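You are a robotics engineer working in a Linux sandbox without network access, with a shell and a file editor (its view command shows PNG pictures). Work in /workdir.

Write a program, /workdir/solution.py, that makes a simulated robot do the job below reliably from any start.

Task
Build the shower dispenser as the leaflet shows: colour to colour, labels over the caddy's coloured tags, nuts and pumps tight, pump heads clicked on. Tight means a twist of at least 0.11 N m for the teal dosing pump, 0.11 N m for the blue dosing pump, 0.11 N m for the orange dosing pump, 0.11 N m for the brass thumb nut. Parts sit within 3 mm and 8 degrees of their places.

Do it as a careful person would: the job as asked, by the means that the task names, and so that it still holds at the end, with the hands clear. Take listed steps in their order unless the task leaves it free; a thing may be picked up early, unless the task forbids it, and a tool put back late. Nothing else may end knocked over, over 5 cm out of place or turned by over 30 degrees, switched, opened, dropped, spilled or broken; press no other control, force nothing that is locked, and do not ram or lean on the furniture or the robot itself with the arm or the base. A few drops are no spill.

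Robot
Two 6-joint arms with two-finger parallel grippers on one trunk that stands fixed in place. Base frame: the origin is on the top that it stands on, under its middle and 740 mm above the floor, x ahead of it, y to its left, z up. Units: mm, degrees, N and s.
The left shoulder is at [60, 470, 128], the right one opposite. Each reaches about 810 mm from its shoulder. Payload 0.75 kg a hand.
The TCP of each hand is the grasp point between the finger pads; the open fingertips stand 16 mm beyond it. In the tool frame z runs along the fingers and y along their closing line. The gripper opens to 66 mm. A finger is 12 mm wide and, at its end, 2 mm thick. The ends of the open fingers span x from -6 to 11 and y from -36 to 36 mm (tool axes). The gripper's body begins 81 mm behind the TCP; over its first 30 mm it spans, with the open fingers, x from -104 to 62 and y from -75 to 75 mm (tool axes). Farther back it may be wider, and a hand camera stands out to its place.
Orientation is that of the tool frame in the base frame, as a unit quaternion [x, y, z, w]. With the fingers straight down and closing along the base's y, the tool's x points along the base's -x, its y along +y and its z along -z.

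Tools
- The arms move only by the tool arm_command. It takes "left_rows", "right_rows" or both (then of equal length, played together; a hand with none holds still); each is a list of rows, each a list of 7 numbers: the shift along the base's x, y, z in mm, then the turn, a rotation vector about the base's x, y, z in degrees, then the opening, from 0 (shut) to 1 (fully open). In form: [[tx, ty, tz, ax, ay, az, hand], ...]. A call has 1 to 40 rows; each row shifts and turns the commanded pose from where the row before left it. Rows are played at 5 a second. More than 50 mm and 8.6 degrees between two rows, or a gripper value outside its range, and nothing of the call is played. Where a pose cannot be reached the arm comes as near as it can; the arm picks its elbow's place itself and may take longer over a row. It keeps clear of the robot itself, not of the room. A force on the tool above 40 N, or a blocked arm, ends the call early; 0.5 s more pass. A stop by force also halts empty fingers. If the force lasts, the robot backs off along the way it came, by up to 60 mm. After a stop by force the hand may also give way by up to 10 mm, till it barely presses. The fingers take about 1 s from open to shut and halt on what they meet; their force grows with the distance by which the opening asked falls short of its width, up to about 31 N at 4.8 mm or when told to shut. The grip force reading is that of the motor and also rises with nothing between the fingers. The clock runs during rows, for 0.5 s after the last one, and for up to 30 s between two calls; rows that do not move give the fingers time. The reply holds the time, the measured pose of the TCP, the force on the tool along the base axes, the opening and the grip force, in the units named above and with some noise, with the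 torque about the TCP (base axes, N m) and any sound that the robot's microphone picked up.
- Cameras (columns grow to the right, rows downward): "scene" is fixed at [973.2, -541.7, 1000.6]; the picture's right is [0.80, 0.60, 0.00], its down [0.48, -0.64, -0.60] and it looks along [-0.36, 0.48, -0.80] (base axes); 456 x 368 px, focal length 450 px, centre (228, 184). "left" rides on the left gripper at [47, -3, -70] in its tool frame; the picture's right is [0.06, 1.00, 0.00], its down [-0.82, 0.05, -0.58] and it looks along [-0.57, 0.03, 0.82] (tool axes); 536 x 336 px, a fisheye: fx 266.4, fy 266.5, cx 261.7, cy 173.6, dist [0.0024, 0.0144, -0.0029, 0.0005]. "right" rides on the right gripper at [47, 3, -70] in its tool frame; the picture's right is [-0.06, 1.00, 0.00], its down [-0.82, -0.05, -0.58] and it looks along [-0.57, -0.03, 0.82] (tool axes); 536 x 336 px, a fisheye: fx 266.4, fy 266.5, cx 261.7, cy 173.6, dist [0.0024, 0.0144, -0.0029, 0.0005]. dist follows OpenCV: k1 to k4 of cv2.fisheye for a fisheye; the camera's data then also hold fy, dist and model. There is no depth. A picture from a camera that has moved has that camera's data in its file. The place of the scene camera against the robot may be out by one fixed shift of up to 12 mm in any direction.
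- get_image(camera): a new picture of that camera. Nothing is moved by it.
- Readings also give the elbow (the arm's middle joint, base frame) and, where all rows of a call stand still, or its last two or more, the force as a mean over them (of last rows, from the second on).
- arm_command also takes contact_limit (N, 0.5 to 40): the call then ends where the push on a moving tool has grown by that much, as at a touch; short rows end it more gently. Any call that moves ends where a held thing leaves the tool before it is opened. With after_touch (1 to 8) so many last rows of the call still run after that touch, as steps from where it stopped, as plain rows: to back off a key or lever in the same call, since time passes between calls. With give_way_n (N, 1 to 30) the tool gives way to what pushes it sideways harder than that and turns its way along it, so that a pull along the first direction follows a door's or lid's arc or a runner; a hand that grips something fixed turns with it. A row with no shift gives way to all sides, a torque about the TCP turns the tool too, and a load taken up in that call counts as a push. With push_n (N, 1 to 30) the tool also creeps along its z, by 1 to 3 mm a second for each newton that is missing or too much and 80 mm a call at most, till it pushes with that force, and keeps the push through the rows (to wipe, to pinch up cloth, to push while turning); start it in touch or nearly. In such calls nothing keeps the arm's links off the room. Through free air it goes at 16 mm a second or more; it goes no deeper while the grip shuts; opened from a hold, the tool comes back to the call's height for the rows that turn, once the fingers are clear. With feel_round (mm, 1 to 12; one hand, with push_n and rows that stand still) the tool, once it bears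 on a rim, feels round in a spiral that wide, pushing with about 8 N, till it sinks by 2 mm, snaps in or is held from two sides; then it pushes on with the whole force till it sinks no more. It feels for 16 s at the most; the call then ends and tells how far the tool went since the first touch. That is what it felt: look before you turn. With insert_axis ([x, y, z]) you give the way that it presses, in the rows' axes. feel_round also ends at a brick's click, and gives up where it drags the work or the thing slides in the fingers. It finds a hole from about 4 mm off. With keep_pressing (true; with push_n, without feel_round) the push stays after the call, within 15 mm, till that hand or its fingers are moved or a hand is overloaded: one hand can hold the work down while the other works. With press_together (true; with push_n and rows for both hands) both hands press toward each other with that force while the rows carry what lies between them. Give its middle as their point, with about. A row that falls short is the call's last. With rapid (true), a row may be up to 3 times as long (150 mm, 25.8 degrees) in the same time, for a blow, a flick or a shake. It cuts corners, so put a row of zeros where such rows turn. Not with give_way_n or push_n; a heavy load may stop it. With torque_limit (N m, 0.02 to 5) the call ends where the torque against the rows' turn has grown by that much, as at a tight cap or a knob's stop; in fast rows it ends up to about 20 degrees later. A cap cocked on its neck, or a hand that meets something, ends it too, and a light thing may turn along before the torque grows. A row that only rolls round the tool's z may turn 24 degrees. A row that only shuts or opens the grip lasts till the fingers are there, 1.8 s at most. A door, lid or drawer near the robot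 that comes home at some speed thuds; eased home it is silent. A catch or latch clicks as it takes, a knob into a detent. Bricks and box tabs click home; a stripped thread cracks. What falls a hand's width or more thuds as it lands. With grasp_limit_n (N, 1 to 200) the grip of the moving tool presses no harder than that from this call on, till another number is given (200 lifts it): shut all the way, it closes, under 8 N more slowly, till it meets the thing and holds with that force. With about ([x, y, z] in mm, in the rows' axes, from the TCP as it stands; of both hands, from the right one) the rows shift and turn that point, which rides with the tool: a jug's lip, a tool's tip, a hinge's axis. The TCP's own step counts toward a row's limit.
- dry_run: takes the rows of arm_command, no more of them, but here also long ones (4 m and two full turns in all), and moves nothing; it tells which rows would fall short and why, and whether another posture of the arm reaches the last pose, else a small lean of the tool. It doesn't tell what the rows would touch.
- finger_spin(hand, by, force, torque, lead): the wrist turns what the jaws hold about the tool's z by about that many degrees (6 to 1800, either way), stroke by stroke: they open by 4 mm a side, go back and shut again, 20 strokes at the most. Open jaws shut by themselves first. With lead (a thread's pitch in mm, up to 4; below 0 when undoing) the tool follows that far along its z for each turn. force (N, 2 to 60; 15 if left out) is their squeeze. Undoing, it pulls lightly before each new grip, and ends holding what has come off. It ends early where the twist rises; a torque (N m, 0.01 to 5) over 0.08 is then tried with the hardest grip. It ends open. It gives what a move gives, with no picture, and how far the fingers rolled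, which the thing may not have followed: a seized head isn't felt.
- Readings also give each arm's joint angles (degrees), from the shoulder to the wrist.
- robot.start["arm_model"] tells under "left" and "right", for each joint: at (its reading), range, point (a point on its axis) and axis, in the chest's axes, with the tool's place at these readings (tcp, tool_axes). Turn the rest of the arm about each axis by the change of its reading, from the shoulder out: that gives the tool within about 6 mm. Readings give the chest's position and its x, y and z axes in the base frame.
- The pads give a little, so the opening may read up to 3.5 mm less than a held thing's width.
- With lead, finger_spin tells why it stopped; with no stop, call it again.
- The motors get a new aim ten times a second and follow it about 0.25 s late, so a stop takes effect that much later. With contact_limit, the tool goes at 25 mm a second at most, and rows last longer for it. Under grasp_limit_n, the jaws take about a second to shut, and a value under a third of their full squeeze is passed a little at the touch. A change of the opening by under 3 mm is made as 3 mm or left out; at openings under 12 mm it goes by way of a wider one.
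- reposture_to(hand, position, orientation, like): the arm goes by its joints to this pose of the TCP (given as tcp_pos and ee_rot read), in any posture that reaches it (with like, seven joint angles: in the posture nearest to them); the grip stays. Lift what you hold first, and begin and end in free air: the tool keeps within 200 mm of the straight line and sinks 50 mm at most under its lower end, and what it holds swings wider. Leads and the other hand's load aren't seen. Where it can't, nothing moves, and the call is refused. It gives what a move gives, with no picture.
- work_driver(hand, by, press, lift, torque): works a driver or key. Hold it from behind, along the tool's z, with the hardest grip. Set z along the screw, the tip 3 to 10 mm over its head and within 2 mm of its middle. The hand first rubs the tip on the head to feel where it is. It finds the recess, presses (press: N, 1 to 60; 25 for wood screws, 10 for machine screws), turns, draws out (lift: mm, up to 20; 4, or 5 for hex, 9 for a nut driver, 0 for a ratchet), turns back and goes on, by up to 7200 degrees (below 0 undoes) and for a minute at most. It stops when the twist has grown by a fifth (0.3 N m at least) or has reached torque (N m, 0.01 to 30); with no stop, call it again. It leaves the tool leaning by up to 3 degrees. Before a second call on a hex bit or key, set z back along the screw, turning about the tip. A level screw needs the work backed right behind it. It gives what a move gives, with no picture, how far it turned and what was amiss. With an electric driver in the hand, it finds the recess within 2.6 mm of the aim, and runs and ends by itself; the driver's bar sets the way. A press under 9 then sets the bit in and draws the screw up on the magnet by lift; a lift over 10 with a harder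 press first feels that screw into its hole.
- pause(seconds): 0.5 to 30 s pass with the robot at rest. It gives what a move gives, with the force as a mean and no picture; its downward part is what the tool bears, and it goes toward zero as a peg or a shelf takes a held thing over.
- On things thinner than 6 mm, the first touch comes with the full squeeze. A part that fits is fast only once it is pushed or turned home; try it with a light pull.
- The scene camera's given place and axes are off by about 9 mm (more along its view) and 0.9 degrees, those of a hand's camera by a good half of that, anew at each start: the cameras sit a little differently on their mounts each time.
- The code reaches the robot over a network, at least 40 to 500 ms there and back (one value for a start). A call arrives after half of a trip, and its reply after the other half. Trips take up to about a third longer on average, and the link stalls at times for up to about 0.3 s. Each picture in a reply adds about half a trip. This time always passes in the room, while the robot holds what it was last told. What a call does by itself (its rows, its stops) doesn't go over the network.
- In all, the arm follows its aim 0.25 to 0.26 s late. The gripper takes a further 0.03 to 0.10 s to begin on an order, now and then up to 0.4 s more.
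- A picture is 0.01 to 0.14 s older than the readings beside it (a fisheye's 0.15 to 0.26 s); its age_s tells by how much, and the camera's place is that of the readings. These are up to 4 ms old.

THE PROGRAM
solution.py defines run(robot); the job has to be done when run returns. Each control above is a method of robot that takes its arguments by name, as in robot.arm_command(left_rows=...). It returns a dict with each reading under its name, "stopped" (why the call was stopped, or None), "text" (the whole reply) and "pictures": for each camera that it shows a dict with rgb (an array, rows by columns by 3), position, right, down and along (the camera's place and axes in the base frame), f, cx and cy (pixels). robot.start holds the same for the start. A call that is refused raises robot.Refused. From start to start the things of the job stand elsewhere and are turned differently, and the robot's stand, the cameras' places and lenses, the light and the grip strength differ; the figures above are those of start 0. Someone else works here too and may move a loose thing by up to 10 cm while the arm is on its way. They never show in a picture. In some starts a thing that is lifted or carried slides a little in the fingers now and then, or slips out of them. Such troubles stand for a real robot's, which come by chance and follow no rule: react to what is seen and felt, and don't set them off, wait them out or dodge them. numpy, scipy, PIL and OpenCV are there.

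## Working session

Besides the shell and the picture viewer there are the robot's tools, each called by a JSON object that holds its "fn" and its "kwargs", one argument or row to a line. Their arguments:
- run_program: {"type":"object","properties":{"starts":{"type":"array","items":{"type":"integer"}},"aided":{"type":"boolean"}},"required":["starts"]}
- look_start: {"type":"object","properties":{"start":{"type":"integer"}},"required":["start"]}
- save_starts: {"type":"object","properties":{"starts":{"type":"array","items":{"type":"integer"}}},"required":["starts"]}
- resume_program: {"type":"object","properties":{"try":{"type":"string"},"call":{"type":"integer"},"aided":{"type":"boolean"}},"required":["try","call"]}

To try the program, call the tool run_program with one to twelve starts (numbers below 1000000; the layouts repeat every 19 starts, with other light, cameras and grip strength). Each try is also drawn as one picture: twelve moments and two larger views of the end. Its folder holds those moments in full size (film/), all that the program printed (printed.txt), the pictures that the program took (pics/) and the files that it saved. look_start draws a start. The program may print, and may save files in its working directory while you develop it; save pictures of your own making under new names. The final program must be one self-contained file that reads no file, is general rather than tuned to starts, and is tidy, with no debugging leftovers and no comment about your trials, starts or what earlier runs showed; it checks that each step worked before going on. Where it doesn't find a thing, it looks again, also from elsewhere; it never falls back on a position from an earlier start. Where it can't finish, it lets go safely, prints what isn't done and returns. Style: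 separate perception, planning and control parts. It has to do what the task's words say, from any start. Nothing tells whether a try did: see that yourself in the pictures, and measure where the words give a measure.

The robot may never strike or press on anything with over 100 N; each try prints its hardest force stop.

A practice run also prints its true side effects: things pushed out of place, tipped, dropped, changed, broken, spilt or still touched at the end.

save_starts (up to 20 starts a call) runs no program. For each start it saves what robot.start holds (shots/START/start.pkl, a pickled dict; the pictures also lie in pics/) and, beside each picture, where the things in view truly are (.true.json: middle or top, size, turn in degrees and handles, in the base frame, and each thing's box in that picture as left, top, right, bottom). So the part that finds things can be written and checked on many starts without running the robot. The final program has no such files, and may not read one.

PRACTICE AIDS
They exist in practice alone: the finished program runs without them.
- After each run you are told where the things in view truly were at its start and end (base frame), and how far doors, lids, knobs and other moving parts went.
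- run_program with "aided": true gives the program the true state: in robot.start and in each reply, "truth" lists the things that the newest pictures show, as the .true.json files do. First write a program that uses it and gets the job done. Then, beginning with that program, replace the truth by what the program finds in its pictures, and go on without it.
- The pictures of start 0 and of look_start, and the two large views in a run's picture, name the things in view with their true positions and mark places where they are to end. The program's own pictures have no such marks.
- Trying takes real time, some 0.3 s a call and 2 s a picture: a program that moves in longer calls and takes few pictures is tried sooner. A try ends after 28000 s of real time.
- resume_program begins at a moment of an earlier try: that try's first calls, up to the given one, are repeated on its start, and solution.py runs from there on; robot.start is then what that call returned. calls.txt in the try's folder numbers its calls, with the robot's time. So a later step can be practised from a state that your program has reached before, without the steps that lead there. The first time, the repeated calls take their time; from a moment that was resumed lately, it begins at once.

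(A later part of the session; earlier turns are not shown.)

```bash
cd /workdir/dev; cat eyes.py
```

```text
from calib import *
# ======================================================================================
# Perception: finding things
# ======================================================================================

CELL = 4.0
TABLE = np.stack(np.meshgrid(np.arange(200, 800, CELL), np.arange(-720, 720, CELL), indexing="ij"), -1)


def in_the_way(view, others, point, radius):
    """Those of the placed shapes that may hide something within radius of the point, in the camera's frame."""
    back = inv(view.camera)
    ray, near = apply(back, point), []
    for shape, T in others:
        middle = apply(back @ T, shape.middle)
        if length(middle - ray * np.clip(middle @ ray / (ray @ ray), 0, 1)) < shape.radius + radius:
            near.append((shape, back @ T))
    return near


def in_plain_sight(view, points, others):
    seen = view.sees(view.pixels_of(points))
    local = apply(inv(view.camera), points)
    for shape, T in in_the_way(view, others, points.mean(0), np.ptp(points, axis=0).max()):
        seen &= ~shape.hides(inv(T)[:3, 3], apply(inv(T), local))
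    return seen


def best_views(views, point, radius, others, count):
    """The views that show most of what lies round a point, and show it largest."""
    points = point + radius * np.array([(0, 0, 0), X, -X, Y, -Y, 0.5 * Z])
    worth = [in_plain_sight(v, points, others).mean() ** 2 * v.focal[0] / (length(v.camera[:3, 3] - point) + 150)
             for v in views]
    return [views[k] for k in np.argsort(worth)[::-1][:count] if worth[k] > 0]


def search(views, shape, poses, shifts, step, others):
    """The best of the poses, each moved by each shift, with its agreement with the pictures (up to 1)."""
    total, count = np.zeros((2, len(poses), len(shifts)))
    for view in views:
        back = inv(view.camera)
        hiding = in_the_way(view, others, apply(poses[0], shape.middle), shape.radius)
        for k, T in enumerate(poses):
            t, c = match_shifts(view, shape, back @ T, shifts @ back[:3, :3].T, step, hiding)
            total[k] += t
            count[k] += c
    scores = total / (count + 0.25)
    k, j = np.unravel_index(scores.argmax(), scores.shape)
    return shifted(poses[k], shifts[j]), scores[k, j]


def level_shifts(reach, step):
    return np.array([(a, b, 0) for a in grid(reach, step) for b in grid(reach, step)])


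def turn_step(shape, step):
    return math.degrees(1.5 * step / shape.radius)


def turned(T, yaw, pivot):
    """A pose turned about the upright through a point of its own."""
    return pose(rz(yaw) @ T[:3, :3], apply(T, pivot)) @ pose(p=-pivot)


def narrow(views, shape, T, reach, turn, others):
    """Searches round a pose on the level, in ever finer steps."""
    step = max(reach / 6, 1.5)
    while True:
        poses = [turned(T, yaw, shape.middle) for yaw in grid(turn, turn_step(shape, step))]
        T, score = search(views, shape, poses, level_shifts(reach, step), step, others)
        if step <= 2.5:
            return T, score
        reach, turn, step = 1.2 * step, min(turn, turn_step(shape, step)), step / 2.5


def sightings(views, shape, T, sigma, slack, others, good=0.45):
    """Fits the shape, which is within slack of the pose T, to each picture that shows enough of it."""
    found = []
    for view in views:
        middle = apply(T, shape.middle)
        spread = np.clip(slack * view.focal[0] / length(view.camera[:3, 3] - middle), 1.5, 7)
        seen = sight(view, shape, inv(view.camera) @ T, sigma, spread, in_the_way(view, others, middle, shape.radius))
        if seen and seen.quality > good and seen.count >= 20:
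            found.append(seen)
    return found


def rest_sigma(kind, T):
    """How far a resting thing's pose may be from a guess, as a twist in its own frame."""
    if not upright(T) or kind is BAR:
        return np.r_[np.abs(T[:3, :3].T) @ (5, 5, 2), (3, 1, 3) if kind is BAR else (6, 6, 1)]
    return np.array([5, 5, 0.7, 0.3, 0.3, 6 if kind.period else 0.1])


def open_table(view, others, height):
    """Where over the table, at that height, none of the placed shapes stands in the camera's way."""
    mask, eye = np.ones(TABLE.shape[:2], np.uint8), view.camera[:3, 3]
    for corners in (apply(T, outline) for shape, T in others for outline in shape.outlines):
        if corners[:, 2].max() > height + 10:
            rays = np.c_[corners[:, :2], corners[:, 2].clip(height, eye[2] - 20)] - eye
            shadow = eye[:2] + rays[:, :2] * (height - eye[2]) / rays[:, 2:]
            cells = np.round((shadow - TABLE[0, 0]) / CELL).astype(np.int32)
            cv2.fillConvexPoly(mask, cv2.convexHull(cells[:, ::-1].copy()), 0)
    return mask


def spots(views, thing, others):
    """Places on the table that stand out in a part's colour, the most striking first."""
    points = np.dstack([TABLE, np.full(TABLE.shape[:2], thing.kind.rests[0].height + 2.0)]).astype(np.float32)
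    size, total, count = thing.kind.bulk / 6, 0.0, 0.0
    for view in views:
        local = apply(inv(view.camera), points).astype(np.float32)
        pixels = view.project(local)
        seen = view.sees(pixels).astype(np.float32)
        level = seen * sample(cv2.GaussianBlur(view.painted(thing.paint), (0, 0), 1), pixels)
        near, wide = (cv2.GaussianBlur(level, (0, 0), s) / (cv2.GaussianBlur(seen, (0, 0), s) + 0.01)
                      for s in (size, 4 * size))
        weight = seen * np.minimum(view.focal[0] / np.linalg.norm(local, axis=2), 1) ** 2
        weight *= open_table(view, others, points[0, 0, 2])
        total, count = total + weight * np.sqrt(np.maximum(near - wide, 0)), count + weight
    score = cv2.GaussianBlur((total / (count + 0.1)).astype(np.float32), (0, 0), 1)
    peaks = np.argwhere((score == cv2.dilate(score, np.ones((9, 9)))) & (score > 0.15))
    return [points[i, j].astype(float) for i, j in sorted(peaks, key=lambda p: -score[tuple(p)])]


def face_picture(view, T, middle, width, height, others):
    """An upright patch that faces the -y of the pose T, as a view shows it: its colours, where it is in plain sight,
    and the view's pixels to the millimetre across it."""
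    points = apply(T, np.stack(np.meshgrid(grid(width / 2, 1.5), [0], grid(height / 2, 1.5)), -1)[0] + middle)
    ray = view.camera[:3, 3] - apply(T, middle)
    facing = -unit(ray) @ T[:3, 1]
    seen = np.zeros(points.shape[:2], bool)
    if facing > 0.15:
        seen = in_plain_sight(view, points.reshape(-1, 3), others).reshape(seen.shape)
    return sample(view.rgb, view.pixels_of(points)), seen, facing * view.focal[0] / length(ray)


def print_evidence(colours, seen, resolution):
    """How strongly a face's picture shows print (above 0) or a plain surface (below 0)."""
    mask = cv2.erode(seen.astype(np.uint8), np.ones((5, 5), np.uint8)).astype(np.float32)
    if mask.mean() < 0.4:
        return 0.0
    fine, coarse = (cv2.GaussianBlur(np.log(colours + 12) * mask[..., None], (0, 0), s)
                    / (cv2.GaussianBlur(mask, (0, 0), s)[..., None] + 1e-6) for s in (1, 4))
    detail = np.percentile(np.abs(fine - coarse)[mask > 0].max(1), 70)
    return float(np.clip(3 * math.log(detail / 0.055 + 1e-6), -2, 2)) * min(1.0, resolution / 0.3)


class Eyes:
    """Takes pictures, keeps the models of arms and cameras true, and tells the world where things are."""

    def __init__(self, robot, world, arms):
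        self.robot, self.world, self.arms = robot, world, arms
        self.scene = SceneModel()
        self.groups = []

    def view(self, picture, arm=None):
        view = View(picture)
        view.model = arm.model if arm else self.scene
        if arm:
            view.joints = (arm.q + joints_near(arm.side, view.given @ inv(arm.model.given_mount), arm.q)) / 2
            view.weight, view.opening = weight_torques(arm.side, view.joints), arm.width
        else:
            view.doubt = (2.0, 0.1)
        self.place(view)
        return view

    def take(self, arm=None):
        time.sleep(0.2)
        name = arm.side if arm else "scene"
        return self.view(self.robot.get_image(camera=name)["pictures"][name], arm)

    def place(self, view):
        """Sets a view's camera by its model, and blanks out the hand's own fingers."""
        view.camera = view.model.camera(view)
        if view.model is not self.scene:
            view.fingers = finger_shape(round(view.opening, 1))
            view.blank(apply(inv(view.model.mount()), np.array(view.fingers.outlines)))

    def recalibrate(self, views):
        poses = calibrate([arm.model for arm in self.arms] + [self.scene], self.groups)
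        self.groups = [(T, sigma, seen) for T, (_, sigma, seen) in zip(poses, self.groups)]
        for view in views:
            self.place(view)
        return poses

    def learn_fingers(self, views):
        """Finds where each hand's camera sits against its fingers."""
        shifts = np.array(list(itertools.product(grid(12, 2), grid(12, 2), grid(15, 3))))
        for arm in self.arms:
            found, guess = [], inv(arm.model.mount())
            for view in (v.unblanked() for v in views if v.model is arm.model and len(found) < 4):
                scores = match_shifts(view, view.fingers, guess, shifts @ guess[:3, :3].T, 2)[0]
                start = guess @ pose(p=shifts[scores.argmax()])
                seen = sight(view, view.fingers, guess, (8, 8, 12, 0.5, 0.5, 0.8), 5, start=start)
                found += [seen] if seen and seen.quality > 0.7 else []
            self.groups.append((None, np.ones(6), found))
        self.recalibrate(views)

    def learn_arms(self, views):
        """Calibrates arms and cameras on pictures of the caddy, which stands on the table."""
        caddy, found = self.world.caddy, {}
        self.groups.append(None)
        for reach, view in itertools.product((45, 8), views):
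            if best_views([view], caddy.heart(), 60, [], 1):
                T, _ = narrow([view], caddy.shape, caddy.T, reach, reach / 4.5, [])
                seen = sightings([view], caddy.shape, T, (8, 8, 12, 4, 4, 4), 8 if reach > 10 else 3, [], 0.55)
                if seen and seen[0].count > 80:
                    found[id(view)] = seen[0]
                    self.groups[-1] = (caddy.T, np.array([30, 30, 0.1, 0.02, 0.02, 5]), list(found.values()))
                    caddy.T = levelled(self.recalibrate(views)[-1])
        if not found:
            self.groups.pop()
        return {arm.side: sum(s.view.model is arm.model and s.misfit < 6 for s in found.values()) for arm in self.arms}

    def learn_from_parts(self, views):
        """Carries the calibration on over the table, with the things that were found there."""
        found = [t for t in self.world.things(self.world.caddy, self.world.leaflet) if t.seen]
        self.groups += [(t.T, rest_sigma(t.kind, t.T) * (3, 3, 1, 1, 1, 1) if upright(t.T) else rest_sigma(t.kind, t.T), t.seen)
                        for t in found]
        for thing, T in zip([self.world.caddy] + found, self.recalibrate(views)[-len(found) - 1:]):
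            thing.T = T

    def fit(self, thing, T, views, slack=3.0):
        """Fits a loose thing near the pose T: its pose, the sightings, and how well the pictures bear it out."""
        others, sigma = self.world.placed(thing), rest_sigma(thing.kind, T)
        views = best_views(views, apply(T, thing.kind.heart), thing.kind.bulk, others, 5)
        guess, seen = T, []
        for width in (slack, 1.0):
            seen = sightings(views, thing.shape, T, sigma, width, others)
            T = fuse(guess, sigma, seen)
        proof = search(views[:3], thing.shape, [T], np.zeros((1, 3)), 1.5, others)[1] if seen else 0.0
        return T, seen, proof

    def leads(self, thing, views, seeds, reach):
        """The best fit of a loose thing round each promising seed, in any way that it can lie."""
        kind, others = thing.kind, self.world.placed(thing)
        step, rough, fits = min(reach / 2.6, 0.25 * kind.bulk + 2.5, 14), [], []
        for seed in seeds:
            near = best_views(views, np.r_[seed[:2], kind.rests[0].height], max(reach / 2, kind.bulk), others, 3)
            for rest in kind.rests if near else ():
                headings = np.linspace(0, rest.period, 1 + int(rest.period / turn_step(thing.shape, step)), endpoint=False)
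                poses = [self.world.resting(kind, rest, seed, heading) for heading in headings]
                T, score = search(near, thing.shape, poses, level_shifts(reach, step), step, others)
                rough.append((score * rest.odds, T, near, rest))
        rough.sort(key=lambda lead: -lead[0])
        for _, T, near, rest in (lead for lead in rough[:7] if lead[0] > 0.5 * rough[0][0]):
            T, _ = narrow(near, thing.shape, T, 1.2 * step, turn_step(thing.shape, step), others)
            T, seen, proof = self.fit(thing, T, views)
            fits.append((proof * rest.odds, T, seen))
        return fits

    def find(self, things, views, seeds=None, reach=None):
        """Searches the pictures for loose things, round the seeds or wherever their colours show, and gives each
        place to the thing that fits it best. Things that are not found are left without a pose."""
        fits = []
        for thing in things:
            thing.T, thing.proof = None, 0.0
        for thing in things:
            starts = seeds
            if seeds is None:
                starts = spots(views, thing, self.world.placed())
                starts = [p for p in starts if not self.world.taken(p, 0.4 * thing.kind.bulk)][:7]
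            fits += [(*fit, thing) for fit in self.leads(thing, views, starts, reach or 0.9 * thing.kind.bulk)]
        for proof, T, seen, thing in sorted(fits, key=lambda fit: -fit[0]):
            heart = apply(T, thing.kind.heart)
            if thing.T is None and proof > 0.2 and not (thing.kind in PART_KINDS and self.world.taken(heart, 0.4 * thing.kind.bulk)):
                thing.T, thing.seen, thing.proof = T, seen, proof

    def read_tags(self, views):
        """Turns the caddy's frame so that the tags are on its -y, and notes each colour's socket, if they show."""
        world, options = self.world, []
        for T in (world.caddy.T, world.caddy.T @ pose(rz(180))):
            levels = []
            for x in SOCKETS:
                faces = [face_picture(view, T, TAG + x * X, 34, 8, world.placed(world.caddy)) for view in views]
                colours = np.concatenate([colours[seen] for colours, seen, _ in faces])
                weights = np.concatenate([np.full(seen.sum(), resolution ** 2) for _, seen, resolution in faces])
                levels.append({c: paintness(c, colours) @ weights / (weights.sum() + 5) for c in COLOURS})
            options += [([level[c] for level, c in zip(levels, order)], T, order) for order in itertools.permutations(COLOURS)]
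        options.sort(key=lambda option: -sum(option[0]))
        levels, T, order = options[0]
        if min(levels) > 0.12 and sum(levels) - sum(options[1][0]) > 0.3:
            world.caddy.T, world.socket = T, dict(zip(order, SOCKETS))

    def label_evidence(self, bottle, T, views):
        others = self.world.placed(bottle)
        return sum(print_evidence(*face_picture(view, T, LABEL, 26, 72, others)) for view in views)

    def read_label(self, bottle, views):
        """Turns a bottle's frame so that its label is on its -y. Returns the poses of the faces that are in doubt."""
        faces = [bottle.T @ pose(rz(90 * k)) for k in range(4)]
        evidence = np.array([self.label_evidence(bottle, T, views) for T in faces])
        order = np.argsort(-evidence)
        bottle.T = faces[order[0]]
        doubtful = [faces[k] for k in order if evidence[k] > evidence[order[0]] - 1.6]
        return doubtful if len(doubtful) > 1 else []

    def refit(self, thing, shape, guess, sigma, views, reach, turn):
        """The pose of a shape that has moved by no more than reach and turn from a guess, and its proof."""
        others = self.world.placed(thing, *(self.world.fitted() if thing is self.world.caddy else ()))
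        T, _ = narrow(views, shape, guess, reach, turn, others)
        guess = guess if reach < 10 else T
        for slack in (2.5, 1.0):
            seen = sightings(views, shape, T, sigma, slack, others)
            T = fuse(guess, sigma, seen)
        self.proof = search(views, shape, [T], np.zeros((1, 3)), 1.5, others)[1] if seen else 0.0  #D
        return T, search(views, shape, [T], np.zeros((1, 3)), 1.5, others)[1] if seen else 0.0

    def check(self, thing, views, least=0.25):
        """Whether a loose thing is still where it was thought to be; its pose is set to what these views show."""
        turn = math.degrees(8 / thing.shape.radius) if thing.kind.period or not upright(thing.T) else 0
        T, proof = self.refit(thing, thing.shape, thing.T, rest_sigma(thing.kind, thing.T), views, 8, turn)
        if proof > least:
            thing.T = T
        return proof > least

    def check_fitted(self, part, views):
        """Whether a part is still upright near its place on the caddy; its pose is set to what these views show."""
        T, proof = self.refit(part, part.shape, part.T, (3, 3, 1.5, 0.3, 0.3, 4 if part.kind.period else 0.1), views, 8, 0)
        if proof > 0.25:
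            part.T = pose(rz(azimuth(T[:, 0])), T[:3, 3])
        return proof > 0.25

    def check_caddy(self, views, reaches=(8,)):
        """Follows the caddy, with all that is fitted to it, in case it has been shifted; tells whether it shows."""
        world, whole = self.world, self.world.assembly()
        fits = [self.refit(world.caddy, whole, levelled(world.caddy.T), (6, 6, 1.2, 0.2, 0.2, 3), views, reach, reach / 3)
                for reach in reaches]
        T, proof = max(fits, key=lambda fit: fit[1])
        self.proof = proof  #D
        if proof > 0.22:
            world.put_caddy(T)
        return proof > 0.22

    def anchor(self, views):
        """Sets each view's camera by the caddy in its picture, so that parts can be measured against the caddy."""
        world, whole = self.world, self.world.assembly()
        for view in views:
            for seen in sightings([view], whole, world.caddy.T, (2, 2, 2, 0.4, 0.4, 0.4), 2.5,
                                  world.placed(world.caddy, *world.fitted())):
                view.camera = world.caddy.T @ inv(seen.fitted)

    def measure(self, part, views):
        """The pose of a part that was put on the caddy about as part.T, but may be higher, lower or askew; None if
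        it is not there."""
        others, fits = self.world.placed(part), []
        shifts = np.array(list(itertools.product(grid(4.5, 1.5), grid(4.5, 1.5), np.arange(-7.5, 22, 1.5))))
        leans = [ry(4), ry(-4)] if part.kind is BAR else [rot(11 * rz(heading) @ X) for heading in range(0, 360, 45)]
        for turns, odds in (([rz(yaw) for yaw in ((0, -12, 12) if part.kind is HEAD else (0,))], 1.0), (leans, 0.85)):
            T = guess = search(views, part.shape, [part.T @ pose(R) for R in turns], shifts, 1.5, others)[0]
            sigma = (3, 3, 3, 4, 4, 8 if part.kind.period else 0.1)
            for slack in (2.5, 1.0):
                seen = sightings(views, part.shape, T, sigma, slack, others)
                T = fuse(guess, sigma, seen)
            fits += [(odds * search(views, part.shape, [T], np.zeros((1, 3)), 1.5, others)[1], T)] if seen else []
        proof, T = max(fits + [(0.22, None)], key=lambda fit: fit[0])
        self.proof = proof  #D
        return T

    def check_load(self, arm, view):
        """Whether the hand's camera sees its load; arm.grip is set to how the load lies in the fingers. The tilt of
        a small part hardly shows, so it is taken to have stayed unless the part has plainly slid."""
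        part, tool, bare = arm.load, inv(arm.model.mount()), view.unblanked()
        fingers, pads = [(view.fingers, tool)], pose(p=(PAD_MIDDLE, 0, 5))
        best = (0.18, None)
        for reach, swing, odds in ((4.5, 6 if part.shape.radius > 40 else 0, 1.0), (15, 36, 0.65)):
            sigma = spread_about(inv(arm.grip) @ pads, (4, 0.5, 4, 0.4, 6 if swing else 0.7, 1.5 if swing else 0.7))
            shifts = np.array([(a, 0, b) for a in grid(reach, 1.5) for b in grid(reach, 1.5)]) @ tool[:3, :3].T
            poses = [tool @ pads @ pose(ry(a)) @ inv(pads) @ arm.grip for a in grid(swing, turn_step(part.shape, 2))]
            matches = [match_shifts(bare, part.shape, T, shifts, 1.5, fingers) for T in poses]
            scores = np.array([total / (count + 0.1) for total, count in matches])
            k, j = np.unravel_index(scores.argmax(), scores.shape)
            seen = sight(bare, part.shape, tool @ arm.grip, sigma, 5, fingers, shifted(poses[k], shifts[j]))
            proof = odds * scores.max() * min(1.0, seen.quality / 0.6) if seen else 0.0
            if proof > best[0]:
                self.proof = reach, scores.max(), seen.quality  #D
                best = (proof, inv(tool) @ seen.fitted)
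            if best[0] > 0.5:
                break
        if best[1] is not None:
            arm.grip = best[1]
            part.T = arm.tool() @ arm.grip
        return best[1] is not None
```

```bash
cd /workdir/runs; ls | tail -12; ls 025_start3; cut -c1-230 025_start3/log.txt | sed -n 1,400p | grep -n "" | sed -n 1,200p | awk 'NR>0' | head -150
```

```text
023_start1
023_start15
023_start2
023_start3
024_start1
024_start15
024_start2
024_start3
025_start1
025_start2
025_start3
025_start6
calls.pkl
calls.txt
ck_123.pkl
ck_157.pkl
ck_187.pkl
ck_285.pkl
ck_377.pkl
ck_45.pkl
ck_47.pkl
ck_49.pkl
ck_60.pkl
ck_63.pkl
ck_92.pkl
film
film.png
log.txt
pics
printed.txt
snaps.pkl
solution.py
1:#45 surveyed []
2:#45 CHECKPOINT None t 113.80 cpu 41
3:#45 CHECKPOINT teal bottle t 113.80 cpu 41
4:#47 CHECKPOINT blue bottle t 149.50 cpu 41
5:#49 CHECKPOINT orange bottle t 153.60 cpu 42
6:#49 caddy to [346.0 40.0] 82.00 [] 0.74
7:#51 seen caddy right True [-0.6 -2.9 0.4 -0.3 0.3 0.1] 0.55
8:#53 arrived [0.6 -0.2 -0.6 -0.0 -0.1 -0.0]
9:#54 gripped [-0.1 0.4 -0.4 -0.3 0.1 -0.0] 54.80 55.20
10:#54 drag [-132.9 65.1 0.0 0.0 -0.0 -7.8]
11:#55 drag [-30.4 18.2 0.0 0.0 0.0 2.7]
12:#56 drag [-2.5 3.0 0.0 0.0 -0.0 0.2]
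13:#60 caddy at [2.4 -6.5 1.3 -0.0 0.2 -0.3] 0.56
14:#60 CHECKPOINT caddy t 183.90 cpu 46
15:#63 tags {'teal': -66.7, 'blue': 0.0, 'orange': 66.7} 1
16:#63 CHECKPOINT caddy t 195.50 cpu 47
17:#63 plan teal bottle 136 1.39 inf (24 [-0.1 -0.2 -1.0]) None
18:#66 seen teal bottle right True [-0.7 -0.1 -0.2 -0.4 -0.1 -0.5] 0.51
19:#68 arrived [-0.4 0.7 -1.5 0.1 0.1 -0.2]
20:#69 gripped [1.3 0.0 -1.7 0.0 -0.3 -0.2] 22.60 24
21:#71 plan teal bottle 1 0.31 inf (24.10 [-0.1 -0.2 -1.0]) None
22:#75 lookout [-17.3 10.0 0.0] True [-0.0 -0.0 1.1 -0.0 -0.4 -0.2] 0.43
23:#81 settled 3 [0.5 -0.2 -0.9 -0.0 -0.2 -0.2] || true [-65.6  -0.1  32. ] yaw 0 tilt 1 caddy [350.0, 40.0] 82.0
24:#83 below? 10.51 15.30 [0.3 0.6] 2.90
25:#85 below? 0.99 4 [-0.1 0.7] 5.60
26:#90 inspect teal bottle 1 True [-67.6 0.1 8.0] 0.39 0.50 || true [-65.8   0.9   9. ] yaw 0 tilt 0 caddy [350.0, 40.0] 82.0
27:#92 label 2.00
28:#92 CHECKPOINT teal bottle t 256.00 cpu 49
29:#92 plan blue bottle 252 2.02 inf (24 [0.3 0.1 -0.9]) None
30:#94 seen blue bottle right True [-0.1 -0.2 0.3 -0.1 -0.3 0.2] 0.47
31:#96 arrived [-0.0 -1.5 1.0 -0.2 -0.5 0.3]
32:#99 gripped [-0.2 -0.3 0.2 -0.1 -0.3 -0.0] 22.90 24
33:#101 plan blue bottle 1 0.00 inf (24.40 [0.3 0.1 -0.9]) None
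34:#105 lookout [17.3 -10.0 0.0] True [0.6 -0.4 0.0 0.2 0.1 -0.2] 0.44
35:#112 settled 4 [-0.3 0.8 -1.2 0.2 0.3 0.1] || true [ 0.9  1.1 32. ] yaw 0 tilt 0 caddy [350.0, 40.0] 82.0
36:#114 below? 7.82 15.30 [0.1 -0.2] 0.30
37:#116 below? 0.81 4 [-0.2 0.5] 4.80
38:#121 inspect blue bottle 1 True [0.9 -0.2 10.0] 0.03 0.49 || true [0.9 1.1 9. ] yaw 0 tilt 0 caddy [350.0, 40.0] 82.0
39:#123 label 2.00
40:#123 CHECKPOINT blue bottle t 306.60 cpu 51
41:#123 plan orange bottle 314 7.28 inf (24 [0.5 -0.5 -0.8]) None
42:#125 seen orange bottle right True [0.0 -0.3 0.2 -0.0 -0.0 0.7] 0.52
43:#127 arrived [-1.2 0.3 -2.1 -0.0 -0.0 0.2]
44:#131 gripped [-0.3 -0.3 0.1 -0.4 -0.2 0.3] 22.60 24
45:#133 plan orange bottle 1 0.00 inf (24.10 [0.5 -0.5 -0.8]) None
46:#138 lookout [17.3 10.0 0.0] True [-2.5 -1.7 -4.1 0.0 0.2 -1.3] 0.27
47:#144 settled 3 [-0.7 0.4 0.9 0.1 -0.1 -0.3] || true [64.4  2.  29. ] yaw -2 tilt 0 caddy [350.0, 40.0] 82.0
48:#146 below? 10.23 15.30 [0.9 2.3] 1.50
49:#148 load True [-2.2 -0.1 -2.0 -0.0 -3.1 0.3] (4.50 0.59 0.76) 22.60
50:#148 below? 4.72 4 [0.8 2.1] 7.40
51:#154 inspect orange bottle 1 True [67.1 -0.6 8.0] -0.97 0.46 || true [66.6  0.3  9. ] yaw -1 tilt 0 caddy [350.0, 40.0] 82.0
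52:#157 label 2.00
53:#157 CHECKPOINT orange bottle t 384.50 cpu 53
54:#157 plan locking bar 5 12.85 inf (44 [0.3 0.0 -0.9]) None
55:#160 seen locking bar right True [-0.7 0.8 0.7 -0.1 0.3 -0.0] 0.52
56:#162 arrived [-1.9 -1.3 -1.9 -0.2 0.3 0.0]
57:#164 gripped [0.6 -0.3 -1.0 0.1 -0.3 0.2] 42.90 44
58:#166 plan locking bar 1 9.45 inf (44.40 [0.3 -0.0 -0.9]) None
59:#170 lookout [-40.0 0.0 0.0] True [0.3 0.2 -0.3 -0.1 0.2 -0.2] 0.36
60:#177 settled 4 [-0.7 0.1 2.2 0.1 0.4 0.3] || true [  0.9   1.1 138. ] yaw -180 tilt 1 caddy [350.0, 40.0] 82.0
61:#179 load True [-4.6 -0.0 2.7 0.1 0.9 -0.0] (4.50 0.45 0.75) 42.90
62:#179 below? 10.09 14.50 [2.2 5.2 1.5 5.2] 1.40
63:#181 load True [-2.8 0.2 0.6 0.6 -0.1 -0.4] (4.50 0.38 0.70) 42.90
64:#181 below? 3.93 4 [2.7 9.1 1.4 9.3] 10.70
65:#187 inspect locking bar 1 True [0.3 0.8 108.7] 0.15 0.39 || true [ -0.1   1.  110. ] yaw -180 tilt 0 caddy [350.0, 41.0] 82.0
66:#187 CHECKPOINT locking bar t 445.10 cpu 55
67:#187 plan first nut 94 8.81 inf (25.60 [0.4 -0.4 -0.9]) None
68:#190 seen first nut left False [0.0 0.0 0.0 0.0 0.0 0.0] 0.00
69:#190 SETBACK the first nut is not where it was
70:#199 relocate first nut False 0.73 [557.8 357.3 11.7] [-0.0 0.0 1.0] || true [555.0, 361.0, 12.0] yaw 90.0 tilt 0
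71:#199 plan second nut 75 3.07 inf (25.60 [0.0 0.0 -1.0]) None
72:#201 seen second nut left True [-0.1 0.1 -0.2 0.1 0.0 0.0] 0.66
73:#203 arrived [-0.1 0.2 0.1 -0.1 -0.2 0.2]
74:#204 gripped [-0.1 0.4 -0.1 -0.0 -0.2 0.2] 24.80 25.60
75:#206 plan second nut 1 0.00 inf (26.30 [0.0 0.0 -1.0]) None
76:#210 lookout [-20.0 0.0 0.0] True [0.3 1.5 0.4 0.6 -0.0 -0.0] 0.49
77:#213 settled 0 [-0.5 -0.2 0.0 -0.0 0.1 -0.0] || true [117.1   0.3 136. ] yaw 121 tilt 1 caddy [350.0, 41.0] 82.0
78:#215 below? -2.69 3.20 [-0.3 0.4] 5.90
79:#219 inspect second nut 1 True [118.8 0.9 121.5] -0.00 0.68 || true [118.1   0.4 122. ] yaw 122 tilt 0 caddy [350.0, 41.0] 82.0
80:#226 stroke z 122.90 [0.6 -1.1] 0.68 0 298.86 False 0.09 24.80 
81:#234 stroke z 122.02 [-0.0 0.2] 0.70 3 299.42 False 0.08 24.80 
82:#240 stroke z 121.56 [-0.0 3.4] 0.71 0 299.45 False 0.10 24.80 
83:#246 stroke z 120.55 [-0.4 0.9] 0.70 1 299.57 False 0.11 24.80 
84:#252 stroke z 119.69 [0.8 1.2] 0.70 1 298.89 False 0.11 24.80 
85:#259 stroke z 118.94 [0.9 1.3] 0.71 1 300.34 False 0.09 24.40 
86:#266 stroke z 117.90 [-2.2 1.5] 0.70 2 299.72 False 0.10 25.20 
87:#273 stroke z 116.98 [-0.3 0.5] 0.71 2 75.45 True -0.27 24.80 
88:#279 stroke z 116.18 [0.4 0.2] 0.70 1 2.67 True -0.28 24.80 
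89:#280 last 2174.38 0.35
90:#285 inspect second nut 1 True [117.5 -1.0 117.5] -0.00 0.69 || true [118.9  -0.5 116. ] yaw 112 tilt 0 caddy [350.0, 49.0] 83.0
91:#285 CHECKPOINT second nut t 655.30 cpu 59
92:#285 plan first nut 92 8.77 inf (25.60 [0.0 0.3 -0.9]) None
93:#287 seen first nut left True [0.4 -0.8 -0.2 -0.0 -0.0 -0.0] 0.73
94:#289 arrived [1.0 0.3 2.2 0.1 -0.1 0.1]
95:#291 gripped [-0.5 0.7 -1.8 0.1 0.0 0.3] 24.80 25.60
96:#293 plan first nut 1 2.11 inf (26.30 [-0.0 0.4 -0.9]) None
97:#297 lookout [-17.3 10.0 0.0] True [-0.3 -0.1 0.1 0.4 0.4 -0.2] 0.25
98:#300 settled 0 [-0.6 -0.1 -1.2 0.0 -0.0 -0.4] || true [-118.     0.6  132. ] yaw -139 tilt 1 caddy [350.0, 49.0] 83.0
99:#302 below? 1.59 3.20 [-0.7 0.2] 1.50
100:#306 inspect first nut 1 True [-119.3 -0.5 122.6] -0.00 0.72 || true [-118.     0.6  122. ] yaw -139 tilt 0 caddy [350.0, 49.0] 83.0
101:#315 stroke z 123.53 [1.3 0.7] 0.66 1 300.14 False 0.06 24.80 
102:#322 stroke z 122.12 [2.2 0.1] 0.68 2 299.28 False 0.07 25.20 
103:#329 stroke z 121.11 [0.2 -0.1] 0.71 2 300.01 False 0.08 24.80 
104:#338 stroke z 120.57 [0.2 0.0] 0.62 3 299.53 False 0.14 24.80 
105:#345 stroke z 119.51 [-0.3 -0.0] 0.68 2 299.61 False 0.07 24.80 
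106:#351 stroke z 119.24 [0.3 0.5] 0.66 1 299.00 False 0.09 24.40 
107:#358 stroke z 117.90 [-1.3 -0.8] 0.70 2 299.34 False 0.07 25.20 
108:#365 stroke z 117.41 [-2.7 0.2] 0.68 2 78.37 True -0.25 24.80 
109:#371 stroke z 117.56 [-0.2 -0.4] 0.72 1 1.50 True -0.30 24.40 
110:#372 last 2176.77 0.25
111:#377 inspect first nut 1 True [-119.0 -0.7 116.5] 0.00 0.69 || true [-117.9   -1.4  116. ] yaw -145 tilt 0 caddy [349.0, 49.0] 82.0
112:#377 CHECKPOINT first nut t 844.80 cpu 61
113:#377 plan teal pump 58 31.60 inf (32.40 [-0.8 -0.2 -0.5]) None
114:#380 seen teal pump left True [0.1 -0.2 1.3 -0.1 -1.0 -0.3] 0.58
115:#382 arrived [-1.1 -2.1 -0.8 -0.1 0.1 -0.0]
116:#386 gripped [-0.0 0.4 -1.1 0.7 -0.2 0.1] 31.10 32.40
117:#388 plan teal pump 1 13.82 inf (32.60 [-0.8 -0.2 -0.5]) None
118:#393 lookout [30.0 52.0 0.0] False [0.0 0.0 0.0 0.0 0.0 0.0] 0.17
119:#395 lookout [0.0 60.0 0.0] False [0.0 0.0 0.0 0.0 0.0 0.0] 0.11
120:#397 lookout [20.0 34.6 0.0] False [0.0 0.0 0.0 0.0 0.0 0.0] 0.00
121:#397 SETBACK the caddy does not show past the hand
122:#406 plan teal pump 1 13.98 inf (32.60 [-0.8 -0.2 -0.5]) None
123:#411 lookout [0.0 60.0 0.0] False [0.0 0.0 0.0 0.0 0.0 0.0] 0.16
124:#413 lookout [30.0 52.0 0.0] False [0.0 0.0 0.0 0.0 0.0 0.0] 0.09
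125:#415 lookout [0.0 40.0 0.0] False [0.0 0.0 0.0 0.0 0.0 0.0] 0.09
126:#415 SETBACK the caddy does not show past the hand
127:#423 plan teal pump 1 13.93 inf (32.60 [-0.8 -0.2 -0.5]) None
128:#428 lookout [30.0 52.0 0.0] False [0.0 0.0 0.0 0.0 0.0 0.0] 0.15
129:#430 lookout [0.0 60.0 0.0] False [0.0 0.0 0.0 0.0 0.0 0.0] 0.11
130:#432 lookout [20.0 34.6 0.0] False [0.0 0.0 0.0 0.0 0.0 0.0] 0.00
131:#432 SETBACK the caddy does not show past the hand
132:#440 plan teal pump 1 13.96 inf (32.60 [-0.8 -0.2 -0.5]) None
133:#445 lookout [0.0 60.0 0.0] False [0.0 0.0 0.0 0.0 0.0 0.0] 0.20
134:#447 lookout [30.0 52.0 0.0] False [0.0 0.0 0.0 0.0 0.0 0.0] 0.07
135:#449 lookout [0.0 40.0 0.0] False [0.0 0.0 0.0 0.0 0.0 0.0] 0.11
136:#449 SETBACK the caddy does not show past the hand
137:#457 plan teal pump 1 13.95 inf (32.60 [-0.8 -0.2 -0.5]) None
138:#462 lookout [30.0 52.0 0.0] False [0.0 0.0 0.0 0.0 0.0 0.0] 0.16
139:#464 lookout [0.0 60.0 0.0] False [0.0 0.0 0.0 0.0 0.0 0.0] 0.11
140:#466 lookout [20.0 34.6 0.0] False [0.0 0.0 0.0 0.0 0.0 0.0] 0.00
141:#466 SETBACK the caddy does not show past the hand
142:#475 Traceback (most recent call last):
143:  File "solution.py", line 2549, in run
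144:    try: j.build(); note('DONE')
145:         ~~~~~~~^^
146:  File "solution.py", line 2447, in build
147:    self.persist([(part, functools.partial(self.fit, part)) for part in parts if not part.done])
148:    ~~~~~~~~~~~~^^^^^^^^^^^^^^^^^^^^^^^^^^^^^^^^^^^^^^^^^^^^^^^^^^^^^^^^^^^^^^^^^^^^^^^^^^^^^^^^
149:  File "solution.py", line 2432, in persist
150:    raise trouble
```

```bash
cd /workdir/runs; cut -c1-230 025_start3/log.txt | sed -n 150,400p | grep -v "^ " ; echo ======; cut -c1-200 025_start6/log.txt | grep -v "^ " | grep -n -v -e "stroke" -e "CHECKPOINT" -e arrived -e gripped | sed -n 1,140p
```

```text
<run_path>.Setback: the caddy does not show past the hand

#479 set down [0.3 0.5 0.4 0.4 0.1 -0.7]
#483 lies [-2.7 1.0 0.8 3.0 0.2 -0.4] 0.54
#485 end teal bottle || true [-65.6  -0.1   9. ] yaw 1 tilt 0 caddy [349.0, 49.0] 82.0
#486 end blue bottle || true [ 1.1 -0.9  9. ] yaw 0 tilt 0 caddy [349.0, 49.0] 82.0
#487 end orange bottle || true [66.6  0.3  9. ] yaw 0 tilt 0 caddy [349.0, 49.0] 82.0
#488 end locking bar || true [  1.    0.1 110. ] yaw -180 tilt 0 caddy [349.0, 49.0] 82.0
#489 end teal pump || true [294.0, 530.0, 16.0] yaw 180.0 tilt 90
#490 end blue pump || true [344.0, 399.0, 16.0] yaw 74.0 tilt 90
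#491 end orange pump || true [351.0, 336.0, 15.0] yaw -42.0 tilt 88
#492 end teal pump head || true [515.0, 254.0, 13.0] yaw 90.0 tilt 0
#493 end blue pump head || true [535.0, 308.0, 13.0] yaw -40.0 tilt 0
#494 end orange pump head || true [517.0, 379.0, 13.0] yaw 126.0 tilt 0
#495 end first nut || true [-117.9   -1.4  116. ] yaw -145 tilt 0 caddy [349.0, 49.0] 82.0
#496 end second nut || true [118.1   0.4 116. ] yaw 113 tilt 0 caddy [349.0, 49.0] 82.0
======
1:#45 surveyed [('leaflet', np.float64(0.32))]
6:#49 caddy to [330.0 -48.0] 90.00 [] 1.99
7:#52 seen caddy left True [-0.7 2.1 0.7 -0.2 0.3 -0.1] 0.60
9:#54 SETBACK something is in the way of the fingers at the caddy
10:#65 caddy to [330.0 -48.0] 90.00 [] 1.99
11:#68 seen caddy left True [-0.9 2.7 1.2 -0.2 0.3 -0.2] 0.61
14:#76 drag [-125.5 -44.4 -0.0 0.0 -0.0 -13.4]
15:#77 drag [-24.2 -15.9 0.0 -0.0 0.0 -2.3]
16:#78 drag [-3.1 -5.2 0.0 -0.0 0.0 -0.4]
17:#79 drag [-2.0 -2.0 0.0 -0.0 0.0 -0.1]
18:#83 caddy at [1.8 6.7 0.9 -0.3 0.2 0.2] 0.57
20:#85 tags {'teal': -66.7, 'blue': 0.0, 'orange': 66.7} 1
22:#85 plan teal bottle 175 0.51 inf (24 [0.0 0.0 -1.0]) None
23:#88 seen teal bottle right True [-0.7 0.6 -0.6 -0.1 -0.1 -1.0] 0.50
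26:#94 plan teal bottle 1 0.00 inf (24.20 [0.0 0.0 -1.0]) None
27:#98 lookout [-20.0 0.0 0.0] True [1.0 -0.2 1.8 0.0 -0.1 -0.4] 0.46
28:#106 settled 5 [-0.8 0.2 -1.6 0.1 0.4 -0.1] || true [-66.  -1.  33.] yaw 0 tilt 1 caddy [339.0, -43.0] 90.0
29:#108 below? 8.08 15.30 [-1.1 -0.2] -0.10
30:#110 below? -0.18 4 [-0.9 -0.2] 11.70
31:#115 inspect teal bottle 1 True [-66.5 0.2 7.4] -0.21 0.50 || true [-66.  -1.   9.] yaw 0 tilt 0 caddy [339.0, -43.0] 90.0
32:#117 label 2.00
34:#117 plan blue bottle 263 0.20 inf (24 [0.0 -0.0 -1.0]) None
35:#119 seen blue bottle right True [0.0 0.4 -0.2 0.1 0.1 0.2] 0.50
38:#124 plan blue bottle 1 0.00 inf (23.80 [0.0 0.0 -1.0]) None
39:#128 lookout [17.3 10.0 0.0] True [-1.0 -0.2 -0.3 -0.0 0.3 0.0] 0.35
40:#136 settled 5 [-0.5 -0.7 0.9 -0.1 -0.0 -0.4] || true [-1.  0. 34.] yaw 0 tilt 0 caddy [339.0, -43.0] 90.0
41:#138 below? 8.63 15.30 [-0.2 0.0] 1.50
42:#140 below? 1.17 4 [-0.2 0.7] 6.70
43:#145 inspect blue bottle 1 True [-0.1 0.6 8.5] 0.90 0.52 || true [0. 0. 9.] yaw 1 tilt 0 caddy [339.0, -43.0] 90.0
44:#147 label 2.00
46:#147 plan orange bottle 303 2.05 inf (24 [0.3 0.1 -0.9]) None
47:#149 seen orange bottle right True [-0.1 0.3 0.4 0.2 0.0 -0.5] 0.47
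50:#154 plan orange bottle 1 0.00 inf (24.50 [0.3 0.1 -0.9]) None
51:#158 lookout [-17.3 -10.0 0.0] True [0.8 -0.5 0.2 0.3 0.2 0.2] 0.46
52:#164 settled 3 [-0.8 -0.0 -1.1 0.0 0.3 0.1] || true [66.  0. 32.] yaw 0 tilt 0 caddy [339.0, -43.0] 90.0
53:#166 below? 6.96 15.30 [0.5 1.4] 0.30
54:#168 below? 0.14 4 [0.0 1.1] 6.50
55:#173 inspect orange bottle 1 True [67.3 -0.2 8.6] -0.09 0.49 || true [66.  0.  9.] yaw 0 tilt 0 caddy [339.0, -43.0] 90.0
56:#176 label 2.00
58:#176 plan locking bar 7 8.53 inf (44 [0.0 0.0 -1.0]) None
59:#179 seen locking bar right True [0.1 0.5 0.9 -0.5 0.1 -0.0] 0.49
62:#184 plan locking bar 1 7.56 inf (44.70 [-0.0 -0.0 -1.0]) None
63:#186 load True [0.1 -0.0 3.3 0.2 0.1 -0.3] (4.50 0.63 0.94) 43.20
64:#188 lookout [-34.6 -20.0 0.0] True [0.6 0.2 0.7 -0.2 0.4 -0.2] 0.41
65:#191 settled 0 [-0.3 0.3 0.6 -0.1 0.2 -0.0] || true [  0.   0. 138.] yaw -180 tilt 1 caddy [339.0, -43.0] 90.0
66:#193 below? 20.62 14.50 [2.4 2.1 1.5 2.1] 10.00
67:#195 below? 20.10 14.50 [2.5 1.9 3.4 1.9] 14.70
68:#200 lookout [-34.6 -20.0 0.0] True [0.2 0.3 -0.6 0.1 0.1 0.1] 0.43
69:#206 settled 3 [-0.3 0.2 0.6 0.0 0.1 -0.1] || true [  0.  -1. 137.] yaw -180 tilt 1 caddy [339.0, -43.0] 90.0
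70:#208 below? 20.60 14.50 [2.5 2.3 3.6 2.3] 11.50
71:#210 below? 20.72 14.50 [2.9 3.8 2.6 3.8] 15.20
72:#215 lookout [-34.6 -20.0 0.0] True [-0.3 -0.5 0.5 -0.1 -0.1 -0.1] 0.42
73:#219 settled 1 [-0.3 -0.1 1.1 -0.3 0.1 -0.2] || true [  0.   0. 138.] yaw -180 tilt 1 caddy [339.0, -43.0] 90.0
74:#221 below? 20.27 14.50 [1.6 4.5 0.7 4.5] 10.10
75:#223 below? 20.38 14.50 [0.1 4.8 -1.3 4.8] 6.60
76:#228 lookout [-34.6 -20.0 0.0] True [0.1 0.3 -0.2 0.0 -0.1 0.0] 0.47
77:#234 settled 3 [-0.0 -0.4 -1.7 0.1 0.4 -0.0] || true [  0.   0. 135.] yaw -180 tilt 1 caddy [339.0, -43.0] 90.0
78:#236 below? 9.36 14.50 [0.9 -0.5 0.3 -0.5] 2.00
79:#238 load True [-2.9 0.0 -0.0 0.3 0.3 -0.0] (4.50 0.49 0.71) 43.20
80:#238 below? 6.67 4 [0.4 2.5 -0.0 2.5] 10.10
81:#244 inspect locking bar 1 True [-1.0 0.7 109.6] -0.01 0.49 || true [ -1.   1. 110.] yaw -180 tilt 0 caddy [339.0, -43.0] 90.0
83:#244 plan first nut 81 20.71 inf (25.60 [-0.0 -0.6 -0.8]) None
84:#247 seen first nut left True [-0.7 0.7 -0.0 -0.1 -0.1 -0.0] 0.69
87:#252 plan first nut 1 10.65 inf (26.30 [0.0 -0.6 -0.8]) None
88:#256 lookout [-10.0 17.3 0.0] True [1.3 0.9 0.4 0.0 -0.3 -0.4] 0.38
89:#267 settled 8 [0.9 -0.5 1.9 -0.1 -0.5 0.2] || true [-118.    0.  134.] yaw 8 tilt 2 caddy [339.0, -43.0] 90.0
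90:#269 below? 5.63 3.20 [0.9 -1.7] 2.00
91:#271 below? 7.57 3.20 [0.1 -0.0] -0.10
92:#275 lookout [-10.0 17.3 0.0] True [-1.8 0.6 0.9 0.1 0.4 -0.3] 0.40
93:#275 SETBACK the left arm cannot reach along that line
94:#284 plan first nut 1 23.24 inf (26.30 [0.0 -0.6 -0.8]) None
95:#289 lookout [0.0 20.0 0.0] True [-0.1 1.0 0.7 0.1 0.4 -0.1] 0.28
96:#297 settled 5 [-0.9 0.2 -1.4 0.0 -0.1 -0.1] || true [-117.    1.  135.] yaw 22 tilt 5 caddy [338.0, -43.0] 90.0
97:#299 below? 2.91 3.20 [-0.7 0.8] -1.00
98:#304 inspect first nut 1 True [-108.9 3.2 121.3] -0.00 0.48 || true [-108.    4.  120.] yaw 13 tilt 86 caddy [338.0, -43.0] 90.0
99:#307 inspect first nut 2 True [-112.1 2.5 120.8] -0.00 0.43 || true [-108.    4.  120.] yaw 13 tilt 86 caddy [338.0, -43.0] 90.0
100:#311 inspect first nut 3 True [-112.3 0.9 122.4] 0.00 0.42 || true [-108.    4.  120.] yaw 13 tilt 86 caddy [338.0, -43.0] 90.0
101:#311 measured [-112.8 4.8 120.4 17.7 20.1 0.1] 0.58
102:#311 SETBACK the first nut sits askew
103:#319 plan second nut 95 3.02 inf (25.60 [-0.0 0.0 -1.0]) None
104:#322 seen second nut left True [-0.6 -0.0 0.0 0.1 -0.1 0.0] 0.68
107:#327 plan second nut 1 0.00 inf (25.30 [0.0 0.0 -1.0]) None
108:#331 lookout [10.0 -17.3 0.0] True [0.6 0.0 0.7 -0.1 0.1 0.1] 0.39
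109:#337 settled 3 [0.1 -0.1 -0.8 -0.1 0.1 0.2] || true [119.  -1. 133.] yaw 106 tilt 2 caddy [338.0, -43.0] 90.0
110:#339 below? -0.33 3.20 [-0.3 -0.5] 8.00
111:#344 inspect second nut 1 True [119.1 -0.3 122.1] -0.00 0.69 || true [118.  -1. 122.] yaw 106 tilt 0 caddy [338.0, -43.0] 90.0
121:#407 last 2182.48 0.30
122:#412 inspect second nut 1 True [118.0 -0.7 116.4] 0.00 0.68 || true [118.1  -0.1 116. ] yaw 98 tilt 0 caddy [334.0, -38.0] 92.0
124:#412 plan first nut 38 6.42 inf (25.60 [0.1 -0.1 -1.0]) None
125:#415 seen first nut right False [0.0 0.0 0.0 0.0 0.0 0.0] 0.00
126:#415 SETBACK the first nut is not where it was
127:#424 relocate first nut False 0.00 False False || true [-108.9    3.8  120. ] yaw 13 tilt 86 caddy [334.0, -38.0] 92.0
128:#450 relocate first nut True 0.00 False False || true [-108.9    3.8  120. ] yaw 13 tilt 86 caddy [334.0, -38.0] 92.0
129:#450 SETBACK the first nut cannot be found
130:#476 relocate first nut True 0.00 False False || true [-108.9    3.8  120. ] yaw 13 tilt 86 caddy [334.0, -38.0] 92.0
131:#476 SETBACK the first nut cannot be found
132:#510 relocate first nut True 0.00 False False || true [-108.9    3.8  120. ] yaw 13 tilt 86 caddy [334.0, -38.0] 92.0
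133:#510 SETBACK the first nut cannot be found
134:#518 Traceback (most recent call last):
135:<run_path>.Setback: the first nut cannot be found
136:
137:#520 end teal bottle || true [-66.    0.3   9. ] yaw 0 tilt 0 caddy [334.0, -38.0] 92.0
138:#521 end blue bottle || true [0. 0. 9.] yaw 0 tilt 0 caddy [334.0, -38.0] 92.0
139:#522 end orange bottle || true [66.  -0.3  9. ] yaw 0 tilt 0 caddy [334.0, -38.0] 92.0
140:#523 end locking bar || true [ -1.   1. 110.] yaw -180 tilt 0 caddy [334.0, -38.0] 92.0
141:#524 end teal pump || true [332.0, 174.0, 15.0] yaw 108.0 tilt 88
142:#525 end blue pump || true [499.0, 475.0, 15.0] yaw -174.0 tilt 88
143:#526 end orange pump || true [459.0, 143.0, 15.0] yaw 1.0 tilt 88
144:#527 end teal pump head || true [515.0, 254.0, 13.0] yaw 90.0 tilt 0
145:#528 end blue pump head || true [501.0, 314.0, 13.0] yaw 143.0 tilt 0
146:#529 end orange pump head || true [536.0, 411.0, 13.0] yaw 90.0 tilt 0
147:#529 end first nut None
148:#530 end second nut || true [118.1  -0.1 116. ] yaw 98 tilt 0 caddy [334.0, -38.0] 92.0
```

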